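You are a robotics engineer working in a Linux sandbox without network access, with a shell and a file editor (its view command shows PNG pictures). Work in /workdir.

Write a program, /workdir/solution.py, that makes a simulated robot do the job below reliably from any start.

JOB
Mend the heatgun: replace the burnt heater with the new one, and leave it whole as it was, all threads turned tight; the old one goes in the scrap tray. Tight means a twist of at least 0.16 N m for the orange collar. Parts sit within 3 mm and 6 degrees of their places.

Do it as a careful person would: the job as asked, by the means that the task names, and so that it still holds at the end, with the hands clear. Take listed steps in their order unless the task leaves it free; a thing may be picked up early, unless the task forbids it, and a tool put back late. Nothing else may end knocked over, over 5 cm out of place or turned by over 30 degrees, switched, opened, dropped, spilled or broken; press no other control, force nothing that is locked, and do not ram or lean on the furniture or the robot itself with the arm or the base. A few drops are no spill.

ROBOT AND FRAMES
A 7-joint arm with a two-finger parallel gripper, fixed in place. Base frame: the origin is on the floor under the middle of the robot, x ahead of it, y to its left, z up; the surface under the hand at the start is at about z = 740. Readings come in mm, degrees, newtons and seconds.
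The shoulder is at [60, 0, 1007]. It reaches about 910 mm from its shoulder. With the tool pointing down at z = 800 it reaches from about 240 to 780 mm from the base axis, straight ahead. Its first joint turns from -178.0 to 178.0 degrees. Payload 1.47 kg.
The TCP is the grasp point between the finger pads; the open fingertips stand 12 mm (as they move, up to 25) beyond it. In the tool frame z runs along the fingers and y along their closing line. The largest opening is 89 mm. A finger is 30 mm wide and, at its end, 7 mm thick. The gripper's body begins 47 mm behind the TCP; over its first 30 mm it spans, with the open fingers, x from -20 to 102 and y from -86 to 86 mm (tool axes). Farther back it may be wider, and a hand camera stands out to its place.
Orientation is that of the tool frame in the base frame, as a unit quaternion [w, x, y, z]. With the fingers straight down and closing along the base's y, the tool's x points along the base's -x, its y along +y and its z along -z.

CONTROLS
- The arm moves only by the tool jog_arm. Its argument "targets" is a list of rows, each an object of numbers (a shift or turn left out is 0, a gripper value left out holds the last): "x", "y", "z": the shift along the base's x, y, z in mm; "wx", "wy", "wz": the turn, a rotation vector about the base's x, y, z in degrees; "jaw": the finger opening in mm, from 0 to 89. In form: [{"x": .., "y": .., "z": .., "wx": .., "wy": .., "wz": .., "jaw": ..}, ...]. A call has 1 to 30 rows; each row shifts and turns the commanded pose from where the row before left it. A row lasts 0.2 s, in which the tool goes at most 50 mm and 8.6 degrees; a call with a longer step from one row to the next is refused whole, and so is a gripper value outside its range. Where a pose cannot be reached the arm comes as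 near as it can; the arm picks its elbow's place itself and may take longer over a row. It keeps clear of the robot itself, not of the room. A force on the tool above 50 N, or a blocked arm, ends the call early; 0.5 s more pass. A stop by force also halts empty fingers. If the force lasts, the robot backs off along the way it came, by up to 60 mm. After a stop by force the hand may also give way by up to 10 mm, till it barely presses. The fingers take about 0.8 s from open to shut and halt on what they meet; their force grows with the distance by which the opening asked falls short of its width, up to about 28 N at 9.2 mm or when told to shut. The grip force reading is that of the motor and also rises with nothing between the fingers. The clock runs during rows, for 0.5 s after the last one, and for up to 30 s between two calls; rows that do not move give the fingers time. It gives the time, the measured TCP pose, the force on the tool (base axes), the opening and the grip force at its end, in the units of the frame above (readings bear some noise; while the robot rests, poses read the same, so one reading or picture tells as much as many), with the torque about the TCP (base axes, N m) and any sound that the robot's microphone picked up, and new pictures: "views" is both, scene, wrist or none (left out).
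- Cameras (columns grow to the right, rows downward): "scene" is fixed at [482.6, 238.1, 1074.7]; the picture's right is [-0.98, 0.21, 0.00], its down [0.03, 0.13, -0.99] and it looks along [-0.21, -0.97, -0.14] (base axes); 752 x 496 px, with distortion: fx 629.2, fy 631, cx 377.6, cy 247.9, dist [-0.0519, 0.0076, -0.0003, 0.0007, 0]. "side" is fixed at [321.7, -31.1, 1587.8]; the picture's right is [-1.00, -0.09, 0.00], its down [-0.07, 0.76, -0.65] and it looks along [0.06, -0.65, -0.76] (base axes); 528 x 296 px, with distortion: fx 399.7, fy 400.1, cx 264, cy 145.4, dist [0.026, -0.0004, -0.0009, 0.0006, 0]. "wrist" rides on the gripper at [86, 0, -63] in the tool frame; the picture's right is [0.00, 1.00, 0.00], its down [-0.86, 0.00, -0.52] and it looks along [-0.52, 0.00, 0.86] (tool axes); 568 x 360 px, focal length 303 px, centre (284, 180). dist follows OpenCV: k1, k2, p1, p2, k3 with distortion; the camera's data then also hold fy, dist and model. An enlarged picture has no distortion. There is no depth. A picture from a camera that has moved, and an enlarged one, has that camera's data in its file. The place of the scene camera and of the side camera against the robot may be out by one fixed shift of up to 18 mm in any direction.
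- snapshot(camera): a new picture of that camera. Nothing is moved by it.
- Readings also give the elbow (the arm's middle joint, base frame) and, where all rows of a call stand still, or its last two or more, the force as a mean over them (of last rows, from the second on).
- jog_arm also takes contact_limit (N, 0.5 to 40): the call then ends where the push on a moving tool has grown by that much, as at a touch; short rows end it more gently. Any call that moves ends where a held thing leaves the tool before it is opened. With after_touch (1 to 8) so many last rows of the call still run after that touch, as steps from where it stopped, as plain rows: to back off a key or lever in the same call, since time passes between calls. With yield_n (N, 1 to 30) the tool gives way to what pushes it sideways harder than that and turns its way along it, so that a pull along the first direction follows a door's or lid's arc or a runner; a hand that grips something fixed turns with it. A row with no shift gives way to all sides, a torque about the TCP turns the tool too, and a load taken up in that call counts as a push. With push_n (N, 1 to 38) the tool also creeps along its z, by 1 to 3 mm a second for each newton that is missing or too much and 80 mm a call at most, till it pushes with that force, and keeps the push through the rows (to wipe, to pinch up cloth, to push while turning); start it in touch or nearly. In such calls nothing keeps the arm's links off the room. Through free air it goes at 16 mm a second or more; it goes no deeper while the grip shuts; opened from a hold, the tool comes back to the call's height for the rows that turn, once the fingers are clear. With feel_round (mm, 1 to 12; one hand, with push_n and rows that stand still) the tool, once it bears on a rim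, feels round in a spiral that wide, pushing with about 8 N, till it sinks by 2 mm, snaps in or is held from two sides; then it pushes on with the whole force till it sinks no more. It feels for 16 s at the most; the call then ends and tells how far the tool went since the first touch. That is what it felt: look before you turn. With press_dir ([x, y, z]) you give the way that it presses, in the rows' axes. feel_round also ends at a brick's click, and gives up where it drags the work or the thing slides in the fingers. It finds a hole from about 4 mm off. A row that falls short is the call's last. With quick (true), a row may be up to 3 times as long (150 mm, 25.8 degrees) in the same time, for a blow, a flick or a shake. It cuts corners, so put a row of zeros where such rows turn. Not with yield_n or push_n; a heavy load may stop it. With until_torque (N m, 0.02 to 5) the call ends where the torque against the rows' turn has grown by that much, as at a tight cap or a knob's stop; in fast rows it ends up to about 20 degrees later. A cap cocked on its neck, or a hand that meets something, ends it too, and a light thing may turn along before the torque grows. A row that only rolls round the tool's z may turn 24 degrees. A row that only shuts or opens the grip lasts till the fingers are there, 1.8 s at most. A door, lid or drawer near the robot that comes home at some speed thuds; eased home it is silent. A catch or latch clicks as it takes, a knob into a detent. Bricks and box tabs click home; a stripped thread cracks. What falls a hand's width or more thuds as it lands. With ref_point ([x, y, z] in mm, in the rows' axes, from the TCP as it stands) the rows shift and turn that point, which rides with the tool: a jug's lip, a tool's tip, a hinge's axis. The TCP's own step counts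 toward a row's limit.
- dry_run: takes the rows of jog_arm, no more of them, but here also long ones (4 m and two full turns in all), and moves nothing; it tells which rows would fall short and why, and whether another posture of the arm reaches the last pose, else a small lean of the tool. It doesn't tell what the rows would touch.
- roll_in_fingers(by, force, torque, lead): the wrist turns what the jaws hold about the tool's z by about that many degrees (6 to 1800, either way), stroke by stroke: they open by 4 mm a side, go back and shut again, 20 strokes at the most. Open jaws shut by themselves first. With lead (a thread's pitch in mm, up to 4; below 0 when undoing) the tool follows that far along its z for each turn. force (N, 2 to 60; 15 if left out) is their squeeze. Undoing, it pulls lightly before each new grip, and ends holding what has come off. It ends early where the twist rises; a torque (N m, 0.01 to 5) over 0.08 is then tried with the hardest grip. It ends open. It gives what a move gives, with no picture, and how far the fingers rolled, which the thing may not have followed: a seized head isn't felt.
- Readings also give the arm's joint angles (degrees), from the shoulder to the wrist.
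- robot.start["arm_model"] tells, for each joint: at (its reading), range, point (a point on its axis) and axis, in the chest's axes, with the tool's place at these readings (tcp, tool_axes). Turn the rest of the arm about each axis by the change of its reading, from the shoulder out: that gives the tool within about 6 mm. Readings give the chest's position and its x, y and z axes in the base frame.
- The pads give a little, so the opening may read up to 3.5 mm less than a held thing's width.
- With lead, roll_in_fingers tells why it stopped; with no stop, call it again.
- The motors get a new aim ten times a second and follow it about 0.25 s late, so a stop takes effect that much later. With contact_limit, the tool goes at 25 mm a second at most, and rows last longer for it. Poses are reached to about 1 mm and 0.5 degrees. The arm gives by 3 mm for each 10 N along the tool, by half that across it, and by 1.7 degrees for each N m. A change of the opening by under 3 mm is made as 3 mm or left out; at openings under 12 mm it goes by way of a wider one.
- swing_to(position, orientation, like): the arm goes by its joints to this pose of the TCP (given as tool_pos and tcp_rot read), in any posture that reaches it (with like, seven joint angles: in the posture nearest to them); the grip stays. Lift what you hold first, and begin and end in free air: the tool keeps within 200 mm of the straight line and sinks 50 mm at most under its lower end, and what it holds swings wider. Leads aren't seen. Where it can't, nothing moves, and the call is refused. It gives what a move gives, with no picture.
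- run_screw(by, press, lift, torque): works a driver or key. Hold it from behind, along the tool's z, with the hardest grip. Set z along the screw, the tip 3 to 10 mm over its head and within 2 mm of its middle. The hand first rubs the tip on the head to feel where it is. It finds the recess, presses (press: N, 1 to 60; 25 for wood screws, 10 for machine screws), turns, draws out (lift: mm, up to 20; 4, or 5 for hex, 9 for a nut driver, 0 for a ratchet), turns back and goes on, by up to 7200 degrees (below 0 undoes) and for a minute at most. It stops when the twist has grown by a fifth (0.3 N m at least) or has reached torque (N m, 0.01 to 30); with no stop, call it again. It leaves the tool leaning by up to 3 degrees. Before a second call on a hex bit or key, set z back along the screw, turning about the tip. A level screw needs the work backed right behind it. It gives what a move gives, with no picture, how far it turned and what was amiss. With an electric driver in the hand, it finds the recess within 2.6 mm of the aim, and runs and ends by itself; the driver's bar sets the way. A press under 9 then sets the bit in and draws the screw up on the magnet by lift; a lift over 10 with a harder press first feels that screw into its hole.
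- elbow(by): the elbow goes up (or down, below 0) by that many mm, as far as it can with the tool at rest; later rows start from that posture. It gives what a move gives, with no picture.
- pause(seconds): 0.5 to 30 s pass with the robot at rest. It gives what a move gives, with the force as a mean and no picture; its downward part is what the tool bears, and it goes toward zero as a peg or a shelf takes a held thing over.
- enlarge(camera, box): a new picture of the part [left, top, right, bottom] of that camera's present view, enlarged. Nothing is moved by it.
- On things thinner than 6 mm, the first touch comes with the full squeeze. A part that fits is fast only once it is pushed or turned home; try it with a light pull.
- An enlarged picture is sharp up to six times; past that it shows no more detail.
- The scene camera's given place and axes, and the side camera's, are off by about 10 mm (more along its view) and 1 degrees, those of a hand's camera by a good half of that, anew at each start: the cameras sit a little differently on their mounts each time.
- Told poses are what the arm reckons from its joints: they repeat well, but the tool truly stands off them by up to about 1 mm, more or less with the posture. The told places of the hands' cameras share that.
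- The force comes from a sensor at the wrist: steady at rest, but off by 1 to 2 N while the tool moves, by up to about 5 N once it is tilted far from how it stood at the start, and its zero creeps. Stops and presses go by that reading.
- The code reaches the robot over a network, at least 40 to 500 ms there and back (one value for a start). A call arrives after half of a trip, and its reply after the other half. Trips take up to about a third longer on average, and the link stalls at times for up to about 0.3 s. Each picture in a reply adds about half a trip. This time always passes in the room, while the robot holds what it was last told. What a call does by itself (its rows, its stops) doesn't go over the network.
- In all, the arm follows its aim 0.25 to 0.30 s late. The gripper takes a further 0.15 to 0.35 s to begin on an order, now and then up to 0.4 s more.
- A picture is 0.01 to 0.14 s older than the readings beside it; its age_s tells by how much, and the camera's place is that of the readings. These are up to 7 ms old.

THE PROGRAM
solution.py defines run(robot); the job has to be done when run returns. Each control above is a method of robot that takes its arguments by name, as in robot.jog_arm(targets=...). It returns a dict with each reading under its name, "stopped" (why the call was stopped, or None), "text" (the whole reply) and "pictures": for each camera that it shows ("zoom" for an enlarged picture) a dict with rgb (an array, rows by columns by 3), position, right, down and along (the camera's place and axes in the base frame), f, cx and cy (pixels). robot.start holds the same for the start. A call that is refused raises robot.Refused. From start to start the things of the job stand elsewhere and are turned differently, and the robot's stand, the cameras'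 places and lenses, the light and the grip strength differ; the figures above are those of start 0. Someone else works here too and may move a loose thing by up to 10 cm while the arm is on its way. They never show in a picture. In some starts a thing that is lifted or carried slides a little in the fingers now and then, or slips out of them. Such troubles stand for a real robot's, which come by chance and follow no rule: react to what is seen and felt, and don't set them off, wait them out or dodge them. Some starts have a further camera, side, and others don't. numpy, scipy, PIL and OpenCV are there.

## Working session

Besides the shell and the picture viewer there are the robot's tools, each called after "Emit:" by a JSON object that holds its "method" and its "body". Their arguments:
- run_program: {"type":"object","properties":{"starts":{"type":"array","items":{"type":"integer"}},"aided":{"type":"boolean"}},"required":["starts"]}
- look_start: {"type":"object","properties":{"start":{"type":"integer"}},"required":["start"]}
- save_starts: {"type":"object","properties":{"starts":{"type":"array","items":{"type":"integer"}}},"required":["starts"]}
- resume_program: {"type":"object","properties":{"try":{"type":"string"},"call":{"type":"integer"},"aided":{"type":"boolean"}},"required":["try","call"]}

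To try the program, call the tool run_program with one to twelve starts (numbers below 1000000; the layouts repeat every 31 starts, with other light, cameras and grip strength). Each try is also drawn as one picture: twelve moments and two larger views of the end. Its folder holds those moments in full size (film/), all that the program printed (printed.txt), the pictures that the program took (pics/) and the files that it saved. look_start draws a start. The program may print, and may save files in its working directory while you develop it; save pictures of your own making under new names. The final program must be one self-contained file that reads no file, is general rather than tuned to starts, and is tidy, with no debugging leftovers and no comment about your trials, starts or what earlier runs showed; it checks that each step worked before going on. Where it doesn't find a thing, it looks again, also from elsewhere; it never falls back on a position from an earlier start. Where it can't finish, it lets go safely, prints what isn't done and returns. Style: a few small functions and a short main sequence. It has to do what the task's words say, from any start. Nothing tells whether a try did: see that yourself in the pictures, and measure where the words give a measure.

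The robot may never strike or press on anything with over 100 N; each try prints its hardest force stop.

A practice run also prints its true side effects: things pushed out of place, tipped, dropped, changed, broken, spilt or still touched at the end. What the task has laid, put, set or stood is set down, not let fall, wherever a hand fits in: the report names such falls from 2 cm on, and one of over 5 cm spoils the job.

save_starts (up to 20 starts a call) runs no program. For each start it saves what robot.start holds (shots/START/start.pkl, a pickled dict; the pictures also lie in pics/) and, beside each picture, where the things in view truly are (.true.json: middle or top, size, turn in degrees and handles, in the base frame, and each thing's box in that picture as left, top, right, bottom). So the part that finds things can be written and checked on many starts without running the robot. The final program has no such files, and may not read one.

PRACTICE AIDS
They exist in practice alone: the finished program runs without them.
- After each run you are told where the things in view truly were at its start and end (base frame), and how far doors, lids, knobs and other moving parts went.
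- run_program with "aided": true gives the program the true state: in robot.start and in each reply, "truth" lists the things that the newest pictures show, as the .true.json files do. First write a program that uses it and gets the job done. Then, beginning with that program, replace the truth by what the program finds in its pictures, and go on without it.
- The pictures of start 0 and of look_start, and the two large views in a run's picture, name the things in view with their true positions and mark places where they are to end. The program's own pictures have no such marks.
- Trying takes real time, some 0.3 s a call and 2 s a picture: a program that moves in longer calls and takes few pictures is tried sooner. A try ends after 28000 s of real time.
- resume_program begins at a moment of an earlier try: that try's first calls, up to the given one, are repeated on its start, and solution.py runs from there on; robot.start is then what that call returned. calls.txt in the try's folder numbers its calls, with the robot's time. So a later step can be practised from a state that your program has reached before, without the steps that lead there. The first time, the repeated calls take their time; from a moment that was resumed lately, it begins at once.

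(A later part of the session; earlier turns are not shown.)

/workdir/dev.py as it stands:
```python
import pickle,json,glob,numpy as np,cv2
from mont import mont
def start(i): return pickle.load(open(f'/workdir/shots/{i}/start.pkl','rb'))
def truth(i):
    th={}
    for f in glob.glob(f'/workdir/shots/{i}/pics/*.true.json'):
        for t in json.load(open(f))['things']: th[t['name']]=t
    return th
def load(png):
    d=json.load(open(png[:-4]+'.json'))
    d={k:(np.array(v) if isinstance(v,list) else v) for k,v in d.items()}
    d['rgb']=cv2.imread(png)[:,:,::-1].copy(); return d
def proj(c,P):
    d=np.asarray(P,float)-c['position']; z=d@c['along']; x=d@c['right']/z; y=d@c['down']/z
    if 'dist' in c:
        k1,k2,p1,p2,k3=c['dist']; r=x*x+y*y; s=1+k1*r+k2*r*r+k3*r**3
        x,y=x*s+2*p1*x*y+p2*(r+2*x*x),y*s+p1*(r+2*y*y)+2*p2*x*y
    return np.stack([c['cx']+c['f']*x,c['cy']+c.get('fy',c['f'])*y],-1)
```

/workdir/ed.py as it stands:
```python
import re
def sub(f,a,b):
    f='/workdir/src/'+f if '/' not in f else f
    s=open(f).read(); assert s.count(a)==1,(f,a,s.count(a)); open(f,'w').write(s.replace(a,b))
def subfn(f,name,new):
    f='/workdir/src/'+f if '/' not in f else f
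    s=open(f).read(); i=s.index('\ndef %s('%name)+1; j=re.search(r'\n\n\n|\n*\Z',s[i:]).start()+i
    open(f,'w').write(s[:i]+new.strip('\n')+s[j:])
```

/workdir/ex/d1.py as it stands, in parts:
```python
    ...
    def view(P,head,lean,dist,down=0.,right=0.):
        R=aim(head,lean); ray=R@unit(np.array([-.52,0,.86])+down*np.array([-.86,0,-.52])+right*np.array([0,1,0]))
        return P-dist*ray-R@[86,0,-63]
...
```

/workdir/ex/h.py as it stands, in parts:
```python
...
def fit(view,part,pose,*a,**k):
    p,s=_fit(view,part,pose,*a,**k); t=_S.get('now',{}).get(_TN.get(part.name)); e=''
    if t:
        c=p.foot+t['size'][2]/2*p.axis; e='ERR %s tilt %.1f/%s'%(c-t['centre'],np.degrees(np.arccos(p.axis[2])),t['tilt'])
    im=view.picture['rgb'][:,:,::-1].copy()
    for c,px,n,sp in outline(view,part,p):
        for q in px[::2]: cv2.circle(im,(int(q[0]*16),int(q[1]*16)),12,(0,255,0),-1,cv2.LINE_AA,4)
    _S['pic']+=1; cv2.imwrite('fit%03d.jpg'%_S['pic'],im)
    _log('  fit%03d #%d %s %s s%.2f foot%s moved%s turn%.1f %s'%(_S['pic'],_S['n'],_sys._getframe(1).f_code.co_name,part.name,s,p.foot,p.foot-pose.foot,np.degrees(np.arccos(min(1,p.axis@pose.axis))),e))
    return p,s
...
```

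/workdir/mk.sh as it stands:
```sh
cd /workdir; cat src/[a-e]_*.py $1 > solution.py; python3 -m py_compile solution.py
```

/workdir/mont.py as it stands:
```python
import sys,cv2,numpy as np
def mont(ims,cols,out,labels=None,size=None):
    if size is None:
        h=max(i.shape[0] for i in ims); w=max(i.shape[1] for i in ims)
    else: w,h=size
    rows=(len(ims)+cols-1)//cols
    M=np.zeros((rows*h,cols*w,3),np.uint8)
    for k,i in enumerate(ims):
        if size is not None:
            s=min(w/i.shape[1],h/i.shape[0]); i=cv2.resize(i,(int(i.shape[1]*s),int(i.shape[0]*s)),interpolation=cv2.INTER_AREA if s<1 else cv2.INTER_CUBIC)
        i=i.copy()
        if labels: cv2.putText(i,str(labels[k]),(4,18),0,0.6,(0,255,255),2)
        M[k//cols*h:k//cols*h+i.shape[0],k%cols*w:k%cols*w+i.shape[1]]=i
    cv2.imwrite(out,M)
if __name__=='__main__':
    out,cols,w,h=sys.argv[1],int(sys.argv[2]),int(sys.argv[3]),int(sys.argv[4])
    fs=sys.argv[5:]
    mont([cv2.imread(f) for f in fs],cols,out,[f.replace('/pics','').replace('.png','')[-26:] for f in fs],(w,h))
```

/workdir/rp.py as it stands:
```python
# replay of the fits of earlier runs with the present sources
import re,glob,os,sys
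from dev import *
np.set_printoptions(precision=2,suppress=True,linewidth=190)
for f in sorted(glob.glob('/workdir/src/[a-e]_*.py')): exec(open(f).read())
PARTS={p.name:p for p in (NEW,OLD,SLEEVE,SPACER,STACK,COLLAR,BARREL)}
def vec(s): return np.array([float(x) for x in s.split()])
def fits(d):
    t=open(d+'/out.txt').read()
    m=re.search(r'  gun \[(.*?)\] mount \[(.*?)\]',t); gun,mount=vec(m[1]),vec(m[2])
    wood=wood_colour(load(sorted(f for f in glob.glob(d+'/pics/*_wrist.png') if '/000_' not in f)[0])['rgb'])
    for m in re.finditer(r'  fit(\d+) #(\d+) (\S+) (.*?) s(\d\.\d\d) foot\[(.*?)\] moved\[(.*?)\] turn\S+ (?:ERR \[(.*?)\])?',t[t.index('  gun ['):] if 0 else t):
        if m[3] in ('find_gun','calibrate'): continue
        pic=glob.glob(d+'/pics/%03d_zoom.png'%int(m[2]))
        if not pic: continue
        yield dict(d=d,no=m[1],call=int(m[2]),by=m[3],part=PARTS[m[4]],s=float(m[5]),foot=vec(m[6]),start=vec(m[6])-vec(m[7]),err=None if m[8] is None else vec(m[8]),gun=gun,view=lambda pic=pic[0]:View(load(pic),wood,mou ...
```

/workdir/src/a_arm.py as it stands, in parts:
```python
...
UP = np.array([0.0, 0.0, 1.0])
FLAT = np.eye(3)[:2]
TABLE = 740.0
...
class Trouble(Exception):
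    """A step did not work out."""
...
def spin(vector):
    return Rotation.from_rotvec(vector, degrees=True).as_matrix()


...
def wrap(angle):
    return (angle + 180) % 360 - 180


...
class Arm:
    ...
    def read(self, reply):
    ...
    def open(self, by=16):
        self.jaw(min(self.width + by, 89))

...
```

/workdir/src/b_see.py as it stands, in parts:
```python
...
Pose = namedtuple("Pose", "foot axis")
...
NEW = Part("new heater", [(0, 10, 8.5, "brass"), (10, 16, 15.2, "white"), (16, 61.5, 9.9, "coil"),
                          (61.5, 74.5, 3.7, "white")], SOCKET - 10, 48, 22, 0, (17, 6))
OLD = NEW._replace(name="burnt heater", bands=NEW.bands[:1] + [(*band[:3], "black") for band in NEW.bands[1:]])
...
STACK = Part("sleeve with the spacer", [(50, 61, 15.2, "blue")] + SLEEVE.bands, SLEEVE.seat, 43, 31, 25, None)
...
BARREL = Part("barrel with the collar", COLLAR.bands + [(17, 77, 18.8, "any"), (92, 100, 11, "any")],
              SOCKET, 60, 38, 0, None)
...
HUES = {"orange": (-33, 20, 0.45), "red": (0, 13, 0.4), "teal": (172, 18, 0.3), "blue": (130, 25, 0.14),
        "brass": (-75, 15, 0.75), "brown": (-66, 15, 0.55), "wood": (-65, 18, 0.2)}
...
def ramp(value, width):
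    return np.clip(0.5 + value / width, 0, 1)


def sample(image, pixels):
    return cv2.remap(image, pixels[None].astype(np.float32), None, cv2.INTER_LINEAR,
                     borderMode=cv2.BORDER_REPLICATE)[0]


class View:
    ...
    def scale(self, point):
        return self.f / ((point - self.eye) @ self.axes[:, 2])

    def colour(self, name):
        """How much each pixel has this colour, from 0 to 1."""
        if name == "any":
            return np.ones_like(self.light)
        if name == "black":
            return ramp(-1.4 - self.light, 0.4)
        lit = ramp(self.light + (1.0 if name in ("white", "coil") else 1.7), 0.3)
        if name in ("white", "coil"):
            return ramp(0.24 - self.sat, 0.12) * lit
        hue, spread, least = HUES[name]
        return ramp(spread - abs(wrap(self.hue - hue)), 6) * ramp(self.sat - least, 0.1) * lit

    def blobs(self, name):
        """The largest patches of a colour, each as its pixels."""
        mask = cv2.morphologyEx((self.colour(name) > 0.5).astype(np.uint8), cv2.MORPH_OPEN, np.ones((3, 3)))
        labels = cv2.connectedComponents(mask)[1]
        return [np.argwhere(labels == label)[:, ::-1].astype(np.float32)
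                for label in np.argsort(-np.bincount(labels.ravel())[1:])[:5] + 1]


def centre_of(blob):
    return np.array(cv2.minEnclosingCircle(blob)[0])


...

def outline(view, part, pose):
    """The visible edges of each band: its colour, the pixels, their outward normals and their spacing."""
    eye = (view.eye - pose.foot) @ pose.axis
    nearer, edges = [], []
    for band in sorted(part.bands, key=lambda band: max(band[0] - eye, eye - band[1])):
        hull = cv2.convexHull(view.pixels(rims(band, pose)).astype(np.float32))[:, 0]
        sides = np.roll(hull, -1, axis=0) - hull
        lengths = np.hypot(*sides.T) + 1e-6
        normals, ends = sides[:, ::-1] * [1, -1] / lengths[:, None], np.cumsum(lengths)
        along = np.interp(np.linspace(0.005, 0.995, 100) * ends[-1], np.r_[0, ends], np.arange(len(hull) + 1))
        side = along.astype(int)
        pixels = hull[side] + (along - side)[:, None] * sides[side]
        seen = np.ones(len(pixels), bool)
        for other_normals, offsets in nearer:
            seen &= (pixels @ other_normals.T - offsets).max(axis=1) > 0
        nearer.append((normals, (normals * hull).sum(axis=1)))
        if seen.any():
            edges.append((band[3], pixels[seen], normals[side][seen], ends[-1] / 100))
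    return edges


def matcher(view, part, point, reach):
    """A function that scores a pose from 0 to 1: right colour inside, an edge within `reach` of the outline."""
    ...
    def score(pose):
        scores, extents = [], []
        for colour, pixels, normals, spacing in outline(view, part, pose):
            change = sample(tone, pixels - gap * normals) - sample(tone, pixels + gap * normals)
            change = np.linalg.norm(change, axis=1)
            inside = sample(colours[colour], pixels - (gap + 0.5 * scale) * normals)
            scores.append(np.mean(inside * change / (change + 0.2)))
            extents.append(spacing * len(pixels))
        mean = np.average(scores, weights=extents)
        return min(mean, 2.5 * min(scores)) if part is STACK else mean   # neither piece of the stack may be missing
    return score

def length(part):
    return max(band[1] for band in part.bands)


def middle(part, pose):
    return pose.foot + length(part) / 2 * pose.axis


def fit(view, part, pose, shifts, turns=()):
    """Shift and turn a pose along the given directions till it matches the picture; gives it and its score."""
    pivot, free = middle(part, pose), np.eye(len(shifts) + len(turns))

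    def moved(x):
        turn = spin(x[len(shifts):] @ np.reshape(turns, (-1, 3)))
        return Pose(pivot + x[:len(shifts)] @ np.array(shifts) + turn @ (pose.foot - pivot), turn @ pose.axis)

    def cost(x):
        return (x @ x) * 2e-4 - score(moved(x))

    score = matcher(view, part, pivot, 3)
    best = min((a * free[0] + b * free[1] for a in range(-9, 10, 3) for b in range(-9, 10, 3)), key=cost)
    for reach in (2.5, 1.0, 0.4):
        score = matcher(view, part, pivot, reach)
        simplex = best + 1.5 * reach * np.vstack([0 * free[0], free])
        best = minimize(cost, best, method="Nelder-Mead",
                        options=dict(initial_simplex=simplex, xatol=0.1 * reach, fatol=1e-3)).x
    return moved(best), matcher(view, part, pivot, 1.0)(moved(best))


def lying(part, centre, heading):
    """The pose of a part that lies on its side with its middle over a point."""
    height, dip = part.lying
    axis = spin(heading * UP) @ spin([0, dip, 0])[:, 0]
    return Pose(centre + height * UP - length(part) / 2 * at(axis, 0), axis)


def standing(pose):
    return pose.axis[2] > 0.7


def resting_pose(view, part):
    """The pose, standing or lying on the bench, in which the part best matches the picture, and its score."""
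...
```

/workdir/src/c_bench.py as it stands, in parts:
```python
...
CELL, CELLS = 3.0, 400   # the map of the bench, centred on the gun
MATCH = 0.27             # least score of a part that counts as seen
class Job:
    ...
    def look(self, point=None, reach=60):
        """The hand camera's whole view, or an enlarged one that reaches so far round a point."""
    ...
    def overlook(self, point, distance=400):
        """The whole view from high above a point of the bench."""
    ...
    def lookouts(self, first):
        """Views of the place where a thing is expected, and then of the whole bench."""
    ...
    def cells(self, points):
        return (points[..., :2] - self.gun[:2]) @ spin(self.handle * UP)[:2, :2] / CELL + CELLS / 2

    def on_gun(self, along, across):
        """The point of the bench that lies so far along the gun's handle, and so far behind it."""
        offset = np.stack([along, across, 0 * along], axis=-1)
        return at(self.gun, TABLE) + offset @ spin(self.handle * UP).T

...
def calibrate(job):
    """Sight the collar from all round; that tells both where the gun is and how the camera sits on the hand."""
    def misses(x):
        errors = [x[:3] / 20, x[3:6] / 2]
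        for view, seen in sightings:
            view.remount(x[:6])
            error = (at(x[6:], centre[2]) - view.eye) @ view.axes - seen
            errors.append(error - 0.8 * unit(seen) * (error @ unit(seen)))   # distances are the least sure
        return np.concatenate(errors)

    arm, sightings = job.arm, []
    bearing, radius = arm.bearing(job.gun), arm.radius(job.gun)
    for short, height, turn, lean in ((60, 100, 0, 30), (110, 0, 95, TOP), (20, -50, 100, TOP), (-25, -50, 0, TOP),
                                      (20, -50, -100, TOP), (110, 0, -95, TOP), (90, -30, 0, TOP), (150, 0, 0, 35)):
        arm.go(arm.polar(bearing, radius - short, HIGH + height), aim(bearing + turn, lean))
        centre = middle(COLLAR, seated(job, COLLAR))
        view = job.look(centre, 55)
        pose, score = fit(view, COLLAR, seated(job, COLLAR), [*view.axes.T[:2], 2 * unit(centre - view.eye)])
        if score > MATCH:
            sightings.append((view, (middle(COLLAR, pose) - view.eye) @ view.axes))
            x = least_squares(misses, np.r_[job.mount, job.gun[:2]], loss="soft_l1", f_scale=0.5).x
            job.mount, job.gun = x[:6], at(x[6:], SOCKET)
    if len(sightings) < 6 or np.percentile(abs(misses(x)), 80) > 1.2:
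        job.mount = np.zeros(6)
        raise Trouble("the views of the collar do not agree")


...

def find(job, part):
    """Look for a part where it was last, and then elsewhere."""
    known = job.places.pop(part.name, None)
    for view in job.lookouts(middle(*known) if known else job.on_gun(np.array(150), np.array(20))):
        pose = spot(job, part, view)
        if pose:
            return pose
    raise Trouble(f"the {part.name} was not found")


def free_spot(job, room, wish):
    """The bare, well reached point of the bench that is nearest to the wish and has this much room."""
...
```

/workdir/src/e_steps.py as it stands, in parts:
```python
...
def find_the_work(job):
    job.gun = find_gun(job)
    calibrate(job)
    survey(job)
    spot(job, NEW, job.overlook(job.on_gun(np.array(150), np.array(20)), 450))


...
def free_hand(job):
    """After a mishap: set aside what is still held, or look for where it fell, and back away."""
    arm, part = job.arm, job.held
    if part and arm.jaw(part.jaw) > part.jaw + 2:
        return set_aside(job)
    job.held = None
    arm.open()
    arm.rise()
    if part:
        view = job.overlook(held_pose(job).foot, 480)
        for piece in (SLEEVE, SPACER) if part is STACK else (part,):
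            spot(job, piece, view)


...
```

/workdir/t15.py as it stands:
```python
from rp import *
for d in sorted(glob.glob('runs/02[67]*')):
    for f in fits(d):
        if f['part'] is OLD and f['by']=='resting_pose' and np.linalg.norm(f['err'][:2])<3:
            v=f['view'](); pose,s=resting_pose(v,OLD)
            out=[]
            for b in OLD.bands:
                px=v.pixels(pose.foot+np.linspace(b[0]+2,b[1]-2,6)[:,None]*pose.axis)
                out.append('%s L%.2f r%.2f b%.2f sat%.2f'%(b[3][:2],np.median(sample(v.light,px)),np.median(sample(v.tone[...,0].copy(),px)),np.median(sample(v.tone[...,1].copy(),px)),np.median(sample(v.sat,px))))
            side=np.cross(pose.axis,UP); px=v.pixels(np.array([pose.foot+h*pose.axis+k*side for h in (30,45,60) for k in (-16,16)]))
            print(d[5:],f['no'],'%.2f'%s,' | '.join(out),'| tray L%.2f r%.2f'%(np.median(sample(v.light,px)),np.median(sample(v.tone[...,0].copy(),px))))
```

```bash
cd /workdir && ls runs/026_start0/pics | tr '\n' ' '; grep -n "fit02[45]\|fit00[12]" runs/026_start0/out.txt | cut -c1-100; sed -n 1,8p runs/026_start0/calls.txt | cut -c1-150
```

```text
000_scene.json 000_scene.png 000_side.json 000_side.png 000_wrist.json 000_wrist.png 004_wrist.json 004_wrist.png 006_zoom.json 006_zoom.png 008_zoom.json 008_zoom.png 011_zoom.json 011_zoom.png 013_zoom.json 013_zoom.png 016_zoom.json 016_zoom.png 018_zoom.json 018_zoom.png 021_zoom.json 021_zoom.png 023_zoom.json 023_zoom.png 026_zoom.json 026_zoom.png 029_wrist.json 029_wrist.png 033_wrist.json 033_wrist.png 036_wrist.json 036_wrist.png 037_zoom.json 037_zoom.png 142_zoom.json 142_zoom.png 155_zoom.json 155_zoom.png 165_zoom.json 165_zoom.png 177_zoom.json 177_zoom.png 187_zoom.json 187_zoom.png 189_zoom.json 189_zoom.png 212_wrist.json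 212_wrist.png 215_zoom.json 215_zoom.png 217_wrist.json 217_wrist.png 226_wrist.json 226_wrist.png 229_wrist.json 229_wrist.png 230_zoom.json 230_zoom.png 231_zoom.json 231_zoom.png 234_zoom.json 234_zoom.png 239_wrist.json 239_wrist.png 240_zoom.json 240_zoom.png 244_zoom.json 244_zoom.png 252_zoom.json 252_zoom.png 262_wrist.json 262_wrist.png 263_zoom.json 263_zoom.png 266_zoom.json 266_zoom.png 276_zoom.json 276_zoom.png 278_zoom.json 278_zoom.png 296_zoom.json 296_zoom.png 313_zoom.json 313_zoom.png 318_wrist.json 318_wrist.png 319_zoom.json 319_zoom.png 323_zoom.json 323_zoom.png 331_zoom.json 331_zoom.png 343_zoom.json 343_zoom.png 348_wrist.json 348_wrist.png 349_zoom.json 349_zoom.png 352_zoom.json 352_zoom.png 364_zoom.json 364_zoom.png 372_zoom.json 372_zoom.png 439_zoom.json 439_zoom.png 5:  fit001 #5 find_gun collar s0.57 foot[ 386.6 -510.2  819. ] moved[0.2 0.8 0. ] turn0.0 ERR [ 6.6 
7:  fit002 #7 calibrate collar s0.78 foot[ 386.9 -509.7  818.3] moved[ 0.3  0.5 -0.7] turn0.0 ERR [ 
208:  fit024 #192 resting_pose burnt heater s0.19 foot[ 289.8 -708.8  757. ] moved[-0.2 -0.1  0. ] t
209:  fit025 #193 resting_pose burnt heater s0.38 foot[ 127.2 -704.1  757. ] moved[2.4 1.6 0. ] turn
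1 0.9 s jog_arm
2 1.8 s jog_arm
3 4.8 s swing_to
4 5.0 s snapshot
5 5.3 s enlarge
6 7.5 s jog_arm
7 7.6 s enlarge
8 11.3 s jog_arm
```

```bash
cd /workdir && python3 - <<'EOF'
s=open('rp.py').read()
s=s.replace("    for m in re.finditer(r'  fit","    zooms=dict(zip([int(l.split()[0]) for l in open(d+'/calls.txt') if 'enlarge' in l],sorted(glob.glob(d+'/pics/*_zoom.png'),key=lambda f:int(os.path.basename(f).split('_')[0]))))\n    for m in re.finditer(r'  fit")
s=s.replace("pic=glob.glob(d+'/pics/%03d_zoom.png'%int(m[2]))","pic=[zooms[int(m[2])]] if int(m[2]) in zooms else None")
open('rp.py','w').write(s)
EOF
python3 t15.py
```

```text
026_start0 025 0.38 br L0.33 r0.15 b-0.80 sat0.82 | bl L-1.05 r0.07 b-0.02 sat0.08 | bl L-1.33 r0.12 b-0.07 sat0.13 | bl L-1.36 r0.06 b-0.03 sat0.07 | tray L-0.97 r0.68
026_start7 025 0.19 br L0.31 r0.12 b-0.80 sat0.81 | bl L-0.83 r0.06 b-0.03 sat0.07 | bl L-1.18 r0.13 b-0.09 sat0.16 | bl L-0.99 r0.07 b-0.02 sat0.07 | tray L-0.72 r0.65
026_start7 026 0.26 br L0.27 r0.18 b-0.87 sat0.88 | bl L-1.03 r0.05 b-0.04 sat0.07 | bl L-1.19 r0.13 b-0.09 sat0.16 | bl L-1.37 r0.14 b-0.04 sat0.15 | tray L-1.07 r0.86
026_start7 031 0.28 br L0.35 r0.11 b-0.71 sat0.71 | bl L-0.99 r0.08 b-0.01 sat0.08 | bl L-1.24 r0.13 b-0.07 sat0.15 | bl L-1.15 r0.08 b-0.03 sat0.08 | tray L-0.90 r0.67
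026_start8 028 0.31 br L0.11 r0.22 b-1.05 sat1.07 | bl L-1.05 r0.12 b-0.17 sat0.21 | bl L-0.99 r0.10 b-0.07 sat0.12 | bl L-0.94 r0.05 b-0.03 sat0.06 | tray L-1.04 r0.96
027_start1 025 0.39 br L0.38 r0.07 b-0.62 sat0.62 | bl L-1.19 r0.08 b-0.03 sat0.09 | bl L-1.37 r0.11 b-0.14 sat0.17 | bl L-1.31 r0.06 b-0.04 sat0.07 | tray L-0.83 r0.57
027_start10 024 0.33 br L0.28 r0.08 b-0.81 sat0.82 | bl L-1.05 r0.08 b-0.03 sat0.08 | bl L-1.30 r0.12 b-0.08 sat0.15 | bl L-1.24 r0.06 b-0.04 sat0.07 | tray L-1.11 r0.79
027_start11 024 0.30 br L0.69 r-0.01 b-0.49 sat0.49 | bl L-0.89 r0.09 b-0.03 sat0.09 | bl L-1.26 r0.12 b-0.08 sat0.15 | bl L-1.25 r0.06 b-0.03 sat0.06 | tray L-0.92 r0.69
027_start12 025 0.28 br L0.17 r0.17 b-0.89 sat0.90 | bl L-0.98 r0.08 b-0.03 sat0.09 | bl L-1.20 r0.20 b-0.15 sat0.25 | bl L-1.14 r0.19 b-0.14 sat0.23 | tray L-0.68 r0.54
027_start2 025 0.45 br L0.38 r-0.02 b-0.55 sat0.55 | bl L-1.12 r0.09 b-0.05 sat0.10 | bl L-1.44 r0.14 b-0.08 sat0.17 | bl L-1.49 r0.07 b-0.04 sat0.09 | tray L-1.07 r0.60
027_start9 025 0.32 br L0.30 r-0.09 b-0.37 sat0.38 | bl L-1.02 r0.08 b-0.04 sat0.09 | bl L-1.26 r0.12 b-0.11 sat0.16 | bl L-1.28 r0.06 b-0.05 sat0.09 | tray L-0.88 r0.58
```

```bash
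cd /workdir && cp -r src src_v2 && cat > t16.py <<'EOF'
from rp import *
import collections
from multiprocessing import Pool
def one(d):
    out=[]
    for f in fits(d):
        v=f['view'](); part=f['part']
        if f['by']=='resting_pose': pose,s=resting_pose(v,part)
        elif f['by']=='outermost': pose,s=fit(v,part,Pose(f['start'],UP),FLAT)
        elif f['by']=='look_again':
            if part is NEW:
                pose,s=resting_pose(v,part)
            else: pose,s=fit(v,part,Pose(f['start'],UP),FLAT)
        else: continue
        true=f['err'] is not None and np.linalg.norm(f['err'][:2])<5 if f['by']!='outermost' else f['s']>0.27
        if f['by']=='look_again' and f['err'] is None: true=f['s']>0.22
        if f['by']=='resting_pose' and f['err'] is None: true=None
        out.append((f['by'],part.name,true,round(s,2),f['s'],d[5:]+'/'+f['no'],0 if pose is None else np.linalg.norm(pose.foot-f['foot'])))
    return out
if __name__=='__main__':
    res=sum(Pool(2).map(one,sorted(sum([glob.glob(a) for a in sys.argv[1:]],[]))),[])
    g=collections.defaultdict(list)
    for r in res: g[r[:3]].append(r)
    for k in sorted(g,key=str):
        rs=sorted(g[k],key=lambda r:r[3],reverse=not k[2])
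        print(k,len(rs),'median %.2f (was %.2f)'%(np.median([r[3] for r in rs]),np.median([r[4] for r in rs])),' '.join('%.2f(%.2f %s)'%(r[3],r[4],r[5][4:]) for r in rs[:3]),'maxmove %.1f'%max(r[6] for r in rs) if k[2] else '')
EOF
python3 - <<'EOF'
import sys; sys.path.insert(0,'/workdir')
from ed import *
sub('b_see.py','''        if name == "black":
            return ramp(-1.4 - self.light, 0.4)
        lit = ramp(self.light + (1.0 if name in ("white", "coil") else 1.7), 0.3)
        if name in ("white", "coil"):
            return ramp(0.24 - self.sat, 0.12) * lit
        hue, spread, least = HUES[name]
        return ramp(spread - abs(wrap(self.hue - hue)), 6) * ramp(self.sat - least, 0.1) * lit
''','''        if name == "black":
            return ramp(-0.75 - self.light, 0.3) * ramp(0.32 - self.sat, 0.12)
        if name in ("white", "coil"):
            return ramp(0.8 + self.light, 0.3) * ramp(0.24 - self.sat, 0.12)
        hue, spread, least = HUES[name]
        return ramp(spread - abs(wrap(self.hue - hue)), 6) * ramp(self.sat - least, 0.1) * ramp(1.7 + self.light, 0.3)
''')
EOF
export OMP_NUM_THREADS=1; time python3 t16.py 'runs/02[67]*'
```

```text
('look_again', 'barrel with the collar', np.False_) 1 median 0.13 (was 0.12) 0.13(0.12 start1/056) 
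('look_again', 'barrel with the collar', np.True_) 4 median 0.51 (was 0.52) 0.51(0.51 start8/063) 0.51(0.50 start9/058) 0.52(0.52 start12/057) maxmove 1.1
('look_again', 'new heater', np.True_) 17 median 0.00 (was 0.41) 0.00(0.34 start0/035) 0.00(0.34 start7/041) 0.00(0.30 start8/044) maxmove 0.3
('look_again', 'sleeve with the spacer', np.True_) 4 median 0.52 (was 0.52) 0.48(0.48 start8/059) 0.51(0.51 start9/053) 0.53(0.53 start12/052) maxmove 0.1
('outermost', 'burnt heater', False) 17 median 0.03 (was 0.09) 0.04(0.09 start9/030) 0.04(0.01 start9/049) 0.03(0.11 start0/030) 
('outermost', 'burnt heater', True) 18 median 0.45 (was 0.56) 0.44(0.56 start1/018) 0.44(0.60 start1/023) 0.44(0.44 start12/023) maxmove 0.6
('outermost', 'collar', False) 49 median 0.00 (was 0.00) 0.01(0.01 start8/013) 0.00(0.00 start0/012) 0.00(0.00 start0/014) 
('outermost', 'collar', True) 13 median 0.51 (was 0.51) 0.49(0.51 start1/011) 0.50(0.50 start7/011) 0.50(0.50 start1/061) maxmove 0.8
('outermost', 'new heater', False) 9 median 0.05 (was 0.05) 0.06(0.05 start10/030) 0.05(0.05 start0/031) 0.05(0.05 start7/037) 
('outermost', 'new heater', True) 8 median 0.39 (was 0.40) 0.24(0.35 start12/043) 0.36(0.37 start9/044) 0.37(0.38 start1/043) maxmove 7.0
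('outermost', 'sleeve with the spacer', False) 35 median 0.00 (was 0.00) 0.00(0.00 start0/015) 0.00(0.00 start0/020) 0.00(0.00 start0/027) 
('outermost', 'sleeve with the spacer', True) 14 median 0.56 (was 0.56) 0.52(0.52 start1/054) 0.53(0.53 start10/013) 0.54(0.54 start1/058) maxmove 0.2
('outermost', 'sleeve', False) 35 median 0.02 (was 0.02) 0.19(0.19 start9/042) 0.18(0.18 start1/047) 0.18(0.18 start12/041) 
('outermost', 'spacer', False) 35 median 0.00 (was 0.00) 0.00(0.00 start0/016) 0.00(0.00 start0/021) 0.00(0.00 start0/028) 
('resting_pose', 'barrel with the collar', np.False_) 4 median 0.26 (was 0.17) 0.63(0.14 start11/056) 0.30(0.30 start1/055) 0.22(0.21 start12/055) 
('resting_pose', 'barrel with the collar', np.True_) 4 median 0.60 (was 0.60) 0.45(0.45 start1/059) 0.59(0.59 start8/062) 0.61(0.61 start9/057) maxmove 0.4
('resting_pose', 'burnt heater', np.False_) 15 median 0.07 (was 0.07) 0.40(0.10 start8/024) 0.31(0.11 start7/024) 0.29(0.09 start7/030) 
('resting_pose', 'burnt heater', np.True_) 11 median 0.44 (was 0.31) 0.33(0.28 start12/025) 0.37(0.31 start8/028) 0.40(0.32 start9/025) maxmove 3.3
('resting_pose', 'new heater', np.False_) 18 median 0.09 (was 0.12) 0.19(0.20 start9/032) 0.13(0.27 start8/037) 0.13(0.23 start8/040) 
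('resting_pose', 'new heater', np.True_) 26 median 0.44 (was 0.44) 0.26(0.26 start8/039) 0.35(0.36 start8/041) 0.41(0.42 start10/032) maxmove 2.4
('resting_pose', 'sleeve with the spacer', np.False_) 1 median 0.09 (was 0.09) 0.09(0.09 start1/050) 
('resting_pose', 'sleeve with the spacer', np.True_) 7 median 0.33 (was 0.33) 0.00(0.00 start9/051) 0.19(0.19 start12/050) 0.24(0.24 start8/057) maxmove 0.6
real	0m18.262s
user	0m34.353s
sys	0m0.395s
```

```bash
cd /workdir && cat > t17.py <<'EOF'
from rp import *
def draw(view,part,pose):
    im=view.picture['rgb'][:,:,::-1].copy()
    for c,p,n,s in outline(view,part,pose):
        for q in p[::2]: cv2.circle(im,(int(round(q[0]*16)),int(round(q[1]*16))),12,(0,255,0),-1,cv2.LINE_AA,4)
    return im
files=[]
for a in sys.argv[1:]:
    d,no=a.split('/'); d=glob.glob('runs/'+d)[0]
    for f in fits(d):
        if f['no']==no:
            v=f['view'](); part=f['part']
            pose,s=resting_pose(v,part) if f['by']=='resting_pose' else fit(v,part,Pose(f['start'],UP),FLAT)
            n='v/r_%s_%s_%.2f.jpg'%(d[-7:],no,s); cv2.imwrite(n,draw(v,part,pose)); files.append(n)
os.system('python3 mont.py v/m1.png 4 426 270 '+' '.join(files))
EOF
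python3 t17.py 026_start8/024 026_start7/024 026_start7/030 027_start11/056 027_start12/043 027_start1/018 027_start12/025 026_start8/039
```

```text
(no output)
```

View /workdir/v/m1.png

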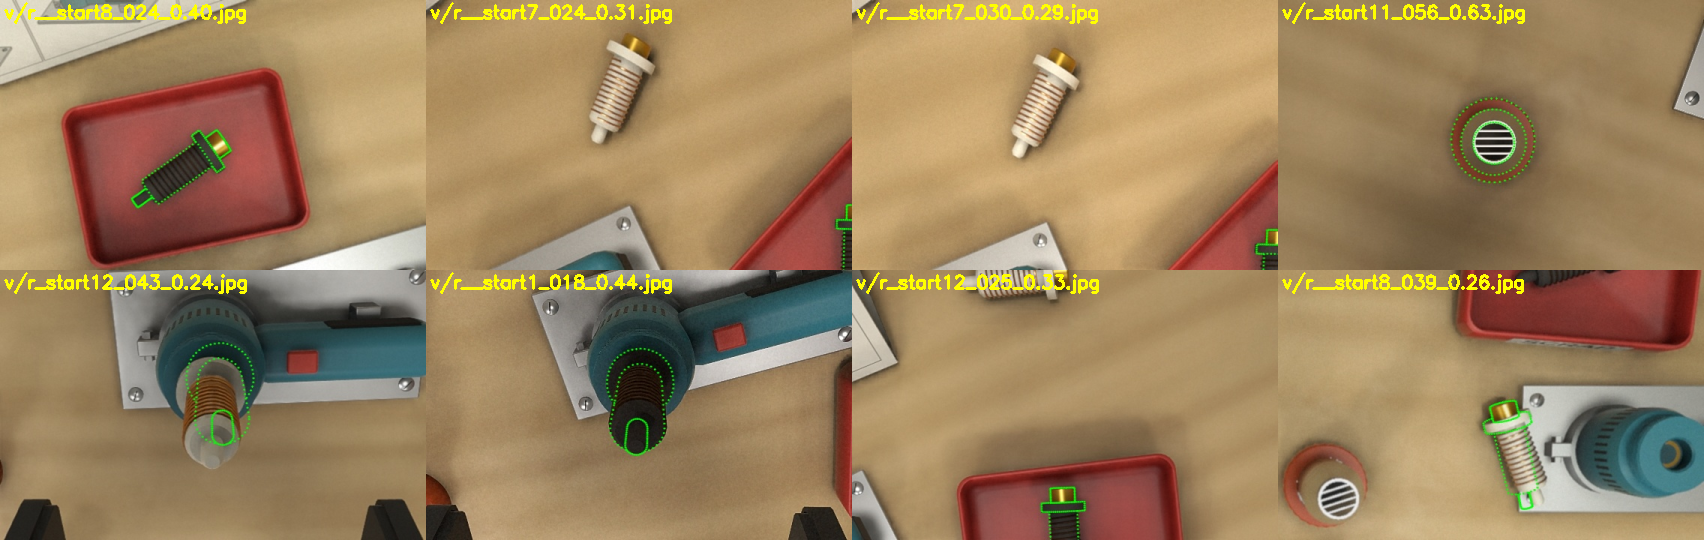

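```bash
cd /workdir && cat > t15.py <<'EOF'
from rp import *
for d in sorted(glob.glob('runs/02[67]*')):
    for f in fits(d):
        if f['part'] in (OLD,NEW) and f['by']=='outermost' and f['s']>0.3:
            v=f['view'](); pose=Pose(f['foot'],UP)
            out=[]
            sc=v.scale(pose.foot)
            for c,px,n,sp in outline(v,f['part'],pose):
                q=px-1.5*sc*n
                L=sample(v.light,q); S=sample(v.sat,q)
                out.append('%s L%s S%s'%(c[:2],np.percentile(L,[20,80]),np.percentile(S,[20,80])))
            print(d[5:],f['no'],f['part'].name[:3],f['s'],' | '.join(out),'wood %.2f'%np.median(v.light[v.colour('wood')>.5]))
EOF
python3 t15.py
```

```text
026_start0 018 bur 0.61 bl L[-1.86 -1.44] S[0.09 0.19] | bl L[-2.   -1.51] S[0.09 0.79] | bl L[-2.01 -1.61] S[0.05 0.14] wood -0.06
026_start0 023 bur 0.58 bl L[-1.79 -1.39] S[0.08 0.19] | bl L[-1.89 -1.44] S[0.09 0.79] | bl L[-1.89 -1.53] S[0.05 0.13] wood -0.01
026_start7 018 bur 0.37 bl L[-1.49 -1.19] S[0.1  0.17] | bl L[-1.66 -1.28] S[0.1  0.73] | bl L[-1.65 -1.27] S[0.06 0.13] wood 0.08
026_start7 023 bur 0.45 bl L[-1.57 -1.26] S[0.09 0.17] | bl L[-1.74 -1.35] S[0.09 0.74] | bl L[-1.73 -1.34] S[0.07 0.14] wood 0.01
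026_start8 017 bur 0.52 bl L[-1.74 -1.31] S[0.09 0.19] | bl L[-1.93 -1.36] S[0.1  0.75] | bl L[-1.86 -1.47] S[0.08 0.13] wood -0.04
026_start8 022 bur 0.51 bl L[-1.7 -1.3] S[0.1  0.19] | bl L[-1.9  -1.34] S[0.11 0.74] | bl L[-1.86 -1.48] S[0.07 0.14] wood -0.02
026_start8 050 new 0.38 wh L[-0.26  0.04] S[0.1  0.17] | co L[-0.75  0.05] S[0.1  0.98] | wh L[-0.28 -0.08] S[0.08 0.19] wood 0.04
026_start8 056 new 0.43 wh L[-0.18  0.17] S[0.09 0.18] | co L[-0.76  0.12] S[0.09 0.9 ] | wh L[-0.5  -0.07] S[0.08 0.12] wood 0.05
027_start1 018 bur 0.56 bl L[-1.76 -1.4 ] S[0.1  0.18] | bl L[-1.97 -1.48] S[0.11 0.7 ] | bl L[-1.97 -1.55] S[0.08 0.17] wood -0.12
027_start1 023 bur 0.6 bl L[-1.82 -1.42] S[0.11 0.19] | bl L[-2.02 -1.53] S[0.12 0.72] | bl L[-2.01 -1.63] S[0.09 0.19] wood -0.17
027_start1 043 new 0.38 wh L[-0.4 -0.1] S[0.09 0.17] | co L[-0.91 -0.14] S[0.11 0.89] | wh L[-0.54 -0.21] S[0.09 0.16] wood -0.16
027_start1 049 new 0.43 wh L[-0.36 -0.01] S[0.09 0.17] | co L[-0.93 -0.09] S[0.1  0.93] | wh L[-0.64 -0.19] S[0.08 0.13] wood -0.14
027_start10 018 bur 0.42 bl L[-1.58 -1.21] S[0.08 0.18] | bl L[-1.77 -1.26] S[0.09 0.72] | bl L[-1.72 -1.37] S[0.07 0.16] wood -0.01
027_start10 023 bur 0.49 bl L[-1.7  -1.29] S[0.09 0.18] | bl L[-1.84 -1.34] S[0.09 0.73] | bl L[-1.8  -1.44] S[0.08 0.16] wood -0.08
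027_start11 018 bur 0.64 bl L[-1.75 -1.55] S[0.1  0.19] | bl L[-1.94 -1.59] S[0.09 0.76] | bl L[-1.96 -1.62] S[0.07 0.15] wood -0.08
027_start11 023 bur 0.51 bl L[-1.6  -1.37] S[0.09 0.19] | bl L[-1.73 -1.43] S[0.09 0.77] | bl L[-1.77 -1.45] S[0.06 0.12] wood 0.06
027_start12 018 bur 0.55 bl L[-1.67 -1.42] S[0.11 0.17] | bl L[-1.84 -1.49] S[0.1  0.72] | bl L[-1.81 -1.49] S[0.07 0.13] wood -0.08
027_start12 023 bur 0.44 bl L[-1.53 -1.29] S[0.11 0.16] | bl L[-1.71 -1.35] S[0.09 0.71] | bl L[-1.67 -1.36] S[0.07 0.13] wood 0.02
027_start12 043 new 0.35 wh L[-0.35 -0.06] S[0.1  0.16] | co L[-0.85 -0.14] S[0.11 0.89] | wh L[-0.38 -0.18] S[0.08 0.15] wood -0.12
027_start12 049 new 0.41 wh L[-0.3  -0.03] S[0.1  0.15] | co L[-0.86 -0.15] S[0.1  0.95] | wh L[-0.49 -0.14] S[0.08 0.12] wood -0.11
027_start2 018 bur 0.6 bl L[-1.81 -1.48] S[0.11 0.2 ] | bl L[-1.93 -1.54] S[0.11 0.76] | bl L[-1.98 -1.63] S[0.08 0.2 ] wood -0.23
027_start2 023 bur 0.61 bl L[-1.77 -1.49] S[0.11 0.2 ] | bl L[-1.99 -1.53] S[0.11 0.79] | bl L[-1.99 -1.63] S[0.08 0.17] wood -0.25
027_start9 018 bur 0.63 bl L[-1.94 -1.53] S[0.12 0.21] | bl L[-2.05 -1.57] S[0.13 0.78] | bl L[-2.09 -1.66] S[0.1  0.16] wood -0.23
027_start9 023 bur 0.56 bl L[-1.76 -1.41] S[0.12 0.19] | bl L[-1.91 -1.44] S[0.12 0.74] | bl L[-1.95 -1.54] S[0.1  0.15] wood -0.12
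027_start9 044 new 0.37 wh L[-0.45 -0.19] S[0.12 0.19] | co L[-0.97 -0.18] S[0.12 0.98] | wh L[-0.48 -0.32] S[0.1 0.2] wood -0.19
027_start9 050 new 0.43 wh L[-0.32 -0.05] S[0.11 0.19] | co L[-0.91 -0.09] S[0.12 0.94] | wh L[-0.64 -0.27] S[0.1  0.14] wood -0.14
```

```bash
cd /workdir && python3 - <<'EOF'
import sys; sys.path.insert(0,'/workdir')
from ed import *
sub('b_see.py','''ramp(-0.75 - self.light, 0.3) * ramp(0.32 - self.sat, 0.12)''','''ramp(-0.65 - self.light - self.sat, 0.3)''')
sub('b_see.py','''ramp(0.8 + self.light, 0.3)''','''ramp(0.85 + self.light, 0.3)''')
subfn('b_see.py','fit','''
def fit(view, part, pose, shifts, turns=()):
    """Shift and turn a pose along the given directions till it matches the picture; gives it and its score."""
    pivot, free = middle(part, pose), np.eye(len(shifts) + len(turns))
    scores = {reach: matcher(view, part, pivot, reach) for reach in (2.5, 1.0, 0.4)}

    def moved(x):
        turn = spin(x[len(shifts):] @ np.reshape(turns, (-1, 3)))
        return Pose(pivot + x[:len(shifts)] @ np.array(shifts) + turn @ (pose.foot - pivot), turn @ pose.axis)

    def cost(x, reach):
        return (x @ x) * 2e-4 - scores[reach](moved(x))

    def refine(x, reach):
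        simplex = x + 1.5 * reach * np.vstack([0 * x, free])
        return minimize(cost, x, args=(reach,), method="Nelder-Mead",
                        options=dict(initial_simplex=simplex, xatol=0.1 * reach, fatol=1e-3)).x

    grid = [a * free[0] + b * free[1] for a in range(-9, 10, 3) for b in range(-9, 10, 3)]
    starts = [0 * free[0], refine(min(grid, key=lambda x: cost(x, 2.5)), 2.5)]
    best = moved(refine(min((refine(x, 1.0) for x in starts), key=lambda x: cost(x, 1.0)), 0.4))
    return best, scores[1.0](best)
''')
sub('b_see.py','''def outline(view, part, pose):
    """The visible edges of each band: its colour, the pixels, their outward normals and their spacing."""
    eye = (view.eye - pose.foot) @ pose.axis
''','''def outline(view, part, pose):
    """The visible edges of each band: its colour, the pixels, their outward normals and their spacing."""
    eye, sliver = (view.eye - pose.foot) @ pose.axis, 2 * view.scale(pose.foot)
''')
sub('b_see.py','''.max(axis=1) > 0
''','''.max(axis=1) > sliver
''')
EOF
export OMP_NUM_THREADS=1; time python3 t16.py 'runs/02[67]*'
```

```text
('look_again', 'barrel with the collar', np.False_) 1 median 0.12 (was 0.12) 0.12(0.12 start1/056) 
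('look_again', 'barrel with the collar', np.True_) 4 median 0.52 (was 0.52) 0.51(0.51 start8/063) 0.52(0.50 start9/058) 0.53(0.52 start12/057) maxmove 1.2
('look_again', 'new heater', np.True_) 17 median 0.00 (was 0.41) 0.00(0.34 start0/035) 0.00(0.34 start7/041) 0.00(0.30 start8/044) maxmove 0.3
('look_again', 'sleeve with the spacer', np.True_) 4 median 0.55 (was 0.52) 0.50(0.48 start8/059) 0.54(0.51 start9/053) 0.55(0.53 start12/052) maxmove 0.1
('outermost', 'burnt heater', False) 17 median 0.07 (was 0.09) 0.10(0.11 start1/030) 0.10(0.11 start11/029) 0.09(0.11 start0/030) 
('outermost', 'burnt heater', True) 18 median 0.64 (was 0.56) 0.63(0.42 start10/018) 0.64(0.37 start7/018) 0.64(0.56 start1/018) maxmove 0.6
('outermost', 'collar', False) 49 median 0.00 (was 0.00) 0.01(0.01 start8/013) 0.00(0.00 start0/012) 0.00(0.00 start0/014) 
('outermost', 'collar', True) 13 median 0.51 (was 0.51) 0.49(0.51 start1/011) 0.50(0.50 start7/011) 0.50(0.50 start1/061) maxmove 0.8
('outermost', 'new heater', False) 9 median 0.04 (was 0.05) 0.06(0.06 start8/034) 0.05(0.05 start10/030) 0.05(0.05 start12/031) 
('outermost', 'new heater', True) 8 median 0.40 (was 0.40) 0.35(0.35 start12/043) 0.38(0.37 start9/044) 0.39(0.38 start8/050) maxmove 0.2
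('outermost', 'sleeve with the spacer', False) 35 median 0.00 (was 0.00) 0.00(0.00 start0/015) 0.00(0.00 start0/020) 0.00(0.00 start0/027) 
('outermost', 'sleeve with the spacer', True) 14 median 0.59 (was 0.56) 0.55(0.52 start1/054) 0.57(0.54 start1/058) 0.57(0.53 start10/013) maxmove 0.3
('outermost', 'sleeve', False) 35 median 0.02 (was 0.02) 0.19(0.19 start9/042) 0.18(0.18 start1/047) 0.18(0.18 start12/041) 
('outermost', 'spacer', False) 35 median 0.00 (was 0.00) 0.00(0.00 start0/016) 0.00(0.00 start0/021) 0.00(0.00 start0/028) 
('resting_pose', 'barrel with the collar', np.False_) 4 median 0.26 (was 0.17) 0.63(0.14 start11/056) 0.30(0.30 start1/055) 0.22(0.21 start12/055) 
('resting_pose', 'barrel with the collar', np.True_) 4 median 0.60 (was 0.60) 0.45(0.45 start1/059) 0.59(0.59 start8/062) 0.61(0.61 start9/057) maxmove 0.4
('resting_pose', 'burnt heater', np.False_) 15 median 0.08 (was 0.07) 0.53(0.10 start8/024) 0.35(0.11 start7/024) 0.30(0.09 start7/030) 
('resting_pose', 'burnt heater', np.True_) 11 median 0.56 (was 0.31) 0.46(0.28 start12/025) 0.51(0.32 start9/025) 0.55(0.19 start7/025) maxmove 2.8
('resting_pose', 'new heater', np.False_) 18 median 0.11 (was 0.12) 0.19(0.20 start9/032) 0.17(0.27 start8/037) 0.15(0.23 start8/040) 
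('resting_pose', 'new heater', np.True_) 26 median 0.45 (was 0.44) 0.27(0.36 start8/041) 0.38(0.26 start8/039) 0.42(0.42 start0/032) maxmove 2.5
('resting_pose', 'sleeve with the spacer', np.False_) 1 median 0.71 (was 0.09) 0.71(0.09 start1/050) 
('resting_pose', 'sleeve with the spacer', np.True_) 7 median 0.57 (was 0.33) 0.27(0.19 start12/050) 0.34(0.24 start8/057) 0.35(0.33 start12/051) maxmove 0.6
real	0m17.715s
user	0m33.525s
sys	0m0.515s
```

```bash
cd /workdir && python3 - <<'EOF'
import sys; sys.path.insert(0,'/workdir')
from ed import *
sub('b_see.py','''        mean = np.average(scores, weights=extents)
        return min(mean, 2.5 * min(scores)) if part is STACK else mean   # neither piece of the stack may be missing
''','''        shares = np.divide(extents, sum(extents))
        return min([shares @ scores, *2.5 * np.compress(shares > 0.3, scores)])   # no large band may be missing
''')
subfn('b_see.py','resting_pose','''
def resting_pose(view, part, point):
    """The pose, standing or lying near a point of the bench, in which the part matches best, and its score."""
    rests = [Pose(TABLE * UP, UP)]
    if part.lying:
        rests += [lying(part, TABLE * UP, heading) for heading in range(0, 360, 10)]
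    poses = []
    for blob in view.blobs(part.bands[0][3]):
        if np.linalg.norm(view.points(centre_of(blob), point[2]) - point) < 35:
            for foot, axis in rests:
                mark = foot + np.mean(part.bands[0][:2]) * axis
                poses.append(Pose(foot + view.points(centre_of(blob), mark[2]) - mark, axis))
    if not poses:
        return None, 0
    pose = max(poses, key=matcher(view, part, point, 3))
    return fit(view, part, pose, FLAT, [] if standing(pose) else [UP])
''')
subfn('c_bench.py','spot','''
def spot(job, part, view, expected):
    """The part's pose, if it rests on the bench within this view."""
    points = [view.points(centre_of(blob), TABLE + 25) for blob in view.blobs(part.bands[0][3])]
    for point in sorted(points, key=lambda point: np.linalg.norm(point - expected)):
        cell = job.cells(point).astype(int)
        if cell.min() >= 0 and cell.max() < CELLS and job.board[cell[1], cell[0]] < 120:
            pose, score = resting_pose(job.look(point, 90), part, point)
            if score > MATCH and np.linalg.norm((middle(part, pose) - job.gun)[:2]) > 35:
                if len(part.bands) == 1 and not standing(pose) and pose.axis @ (pose.foot - job.arm.shoulder) < 0:
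                    pose = Pose(pose.foot + length(part) * pose.axis, -pose.axis)   # either end will do as its foot
                job.places[part.name] = part, pose
                return pose
    return None
''')
subfn('c_bench.py','find','''
def find(job, part):
    """Look for a part where it was last, and then elsewhere."""
    known = job.places.pop(part.name, None)
    expected = middle(*known) if known else job.on_gun(np.array(150), np.array(20))
    for view in job.lookouts(expected):
        pose = spot(job, part, view, expected)
        if pose:
            return pose
    raise Trouble(f"the {part.name} was not found")
''')
sub('e_steps.py','''    spot(job, NEW, job.overlook(job.on_gun(np.array(150), np.array(20)), 450))
''','''    find(job, NEW)
''')
sub('e_steps.py','''            spot(job, piece, view)''','''            spot(job, piece, view, job.arm.tcp)''')
s=open('t16.py').read()
s=s.replace("if f['by']=='resting_pose': pose,s=resting_pose(v,part)","if f['by']=='resting_pose': pose,s=resting_pose(v,part,v.points(np.array(v.picture['rgb'].shape[1::-1])/2,TABLE+25))")
s=s.replace("pose,s=resting_pose(v,part)","continue")
open('t16.py','w').write(s)
EOF
export OMP_NUM_THREADS=1; time python3 t16.py 'runs/02[67]*'
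```

```text
('look_again', 'barrel with the collar', np.False_) 1 median 0.01 (was 0.12) 0.01(0.12 start1/056) 
('look_again', 'barrel with the collar', np.True_) 4 median 0.52 (was 0.52) 0.51(0.51 start8/063) 0.52(0.50 start9/058) 0.53(0.52 start12/057) maxmove 1.2
('look_again', 'sleeve with the spacer', np.True_) 4 median 0.55 (was 0.52) 0.50(0.48 start8/059) 0.54(0.51 start9/053) 0.55(0.53 start12/052) maxmove 0.1
('outermost', 'burnt heater', False) 17 median 0.08 (was 0.09) 0.10(0.11 start0/030) 0.10(0.11 start1/030) 0.10(0.11 start11/029) 
('outermost', 'burnt heater', True) 18 median 0.64 (was 0.56) 0.63(0.42 start10/018) 0.64(0.37 start7/018) 0.64(0.56 start1/018) maxmove 0.6
('outermost', 'collar', False) 49 median 0.00 (was 0.00) 0.01(0.01 start8/013) 0.00(0.00 start0/012) 0.00(0.00 start0/014) 
('outermost', 'collar', True) 13 median 0.51 (was 0.51) 0.49(0.51 start1/011) 0.50(0.50 start7/011) 0.50(0.50 start1/061) maxmove 0.8
('outermost', 'new heater', False) 9 median 0.04 (was 0.05) 0.20(0.06 start8/034) 0.19(0.05 start9/031) 0.18(0.05 start0/031) 
('outermost', 'new heater', True) 8 median 0.40 (was 0.40) 0.35(0.35 start12/043) 0.38(0.37 start9/044) 0.39(0.38 start8/050) maxmove 0.2
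('outermost', 'sleeve with the spacer', False) 35 median 0.00 (was 0.00) 0.00(0.00 start0/015) 0.00(0.00 start0/020) 0.00(0.00 start0/027) 
('outermost', 'sleeve with the spacer', True) 14 median 0.59 (was 0.56) 0.55(0.52 start1/054) 0.57(0.54 start1/058) 0.57(0.53 start10/013) maxmove 0.3
('outermost', 'sleeve', False) 35 median 0.02 (was 0.02) 0.19(0.19 start9/042) 0.18(0.18 start1/047) 0.18(0.18 start12/041) 
('outermost', 'spacer', False) 35 median 0.00 (was 0.00) 0.00(0.00 start0/016) 0.00(0.00 start0/021) 0.00(0.00 start0/028) 
('resting_pose', 'barrel with the collar', np.False_) 4 median 0.00 (was 0.17) 0.63(0.14 start11/056) 0.00(0.30 start1/055) 0.00(0.21 start12/055) 
('resting_pose', 'barrel with the collar', np.True_) 4 median 0.60 (was 0.60) 0.00(0.45 start1/059) 0.59(0.59 start8/062) 0.61(0.61 start9/057) maxmove 0.3
('resting_pose', 'burnt heater', np.False_) 15 median 0.05 (was 0.07) 0.53(0.10 start8/024) 0.17(0.22 start8/023) 0.09(0.07 start9/024) 
('resting_pose', 'burnt heater', np.True_) 11 median 0.56 (was 0.31) 0.00(0.31 start8/028) 0.00(0.28 start12/025) 0.51(0.32 start9/025) maxmove 2.8
('resting_pose', 'new heater', np.False_) 18 median 0.00 (was 0.12) 0.12(0.12 start8/036) 0.10(0.20 start11/031) 0.08(0.23 start8/040) 
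('resting_pose', 'new heater', np.True_) 26 median 0.45 (was 0.44) 0.27(0.36 start8/041) 0.38(0.26 start8/039) 0.42(0.42 start0/032) maxmove 2.5
('resting_pose', 'sleeve with the spacer', np.False_) 1 median 0.71 (was 0.09) 0.71(0.09 start1/050) 
('resting_pose', 'sleeve with the spacer', np.True_) 7 median 0.57 (was 0.33) 0.00(0.56 start8/058) 0.35(0.33 start12/051) 0.57(0.24 start8/057) maxmove 0.7
real	0m15.341s
user	0m28.535s
sys	0m0.535s
```

```bash
cd /workdir && python3 - <<'EOF'
import sys; sys.path.insert(0,'/workdir')
from ed import *
sub('c_bench.py','''        if score > MATCH:
            return BARREL if''','''        if score > MATCH and np.linalg.norm((pose.foot - job.gun)[:2]) < 7:
            return BARREL if''')
s=open('ex/h.py').read()
s=s.replace("turn%.1f %s'%(","turn%.1f %s axis%s'%(").replace("np.degrees(np.arccos(min(1,p.axis@pose.axis))),e))","np.degrees(np.arccos(min(1,p.axis@pose.axis))),e,100*p.axis))")
open('ex/h.py','w').write(s)
EOF
sh mk.sh ex/h.py
```

```text
(no output)
```

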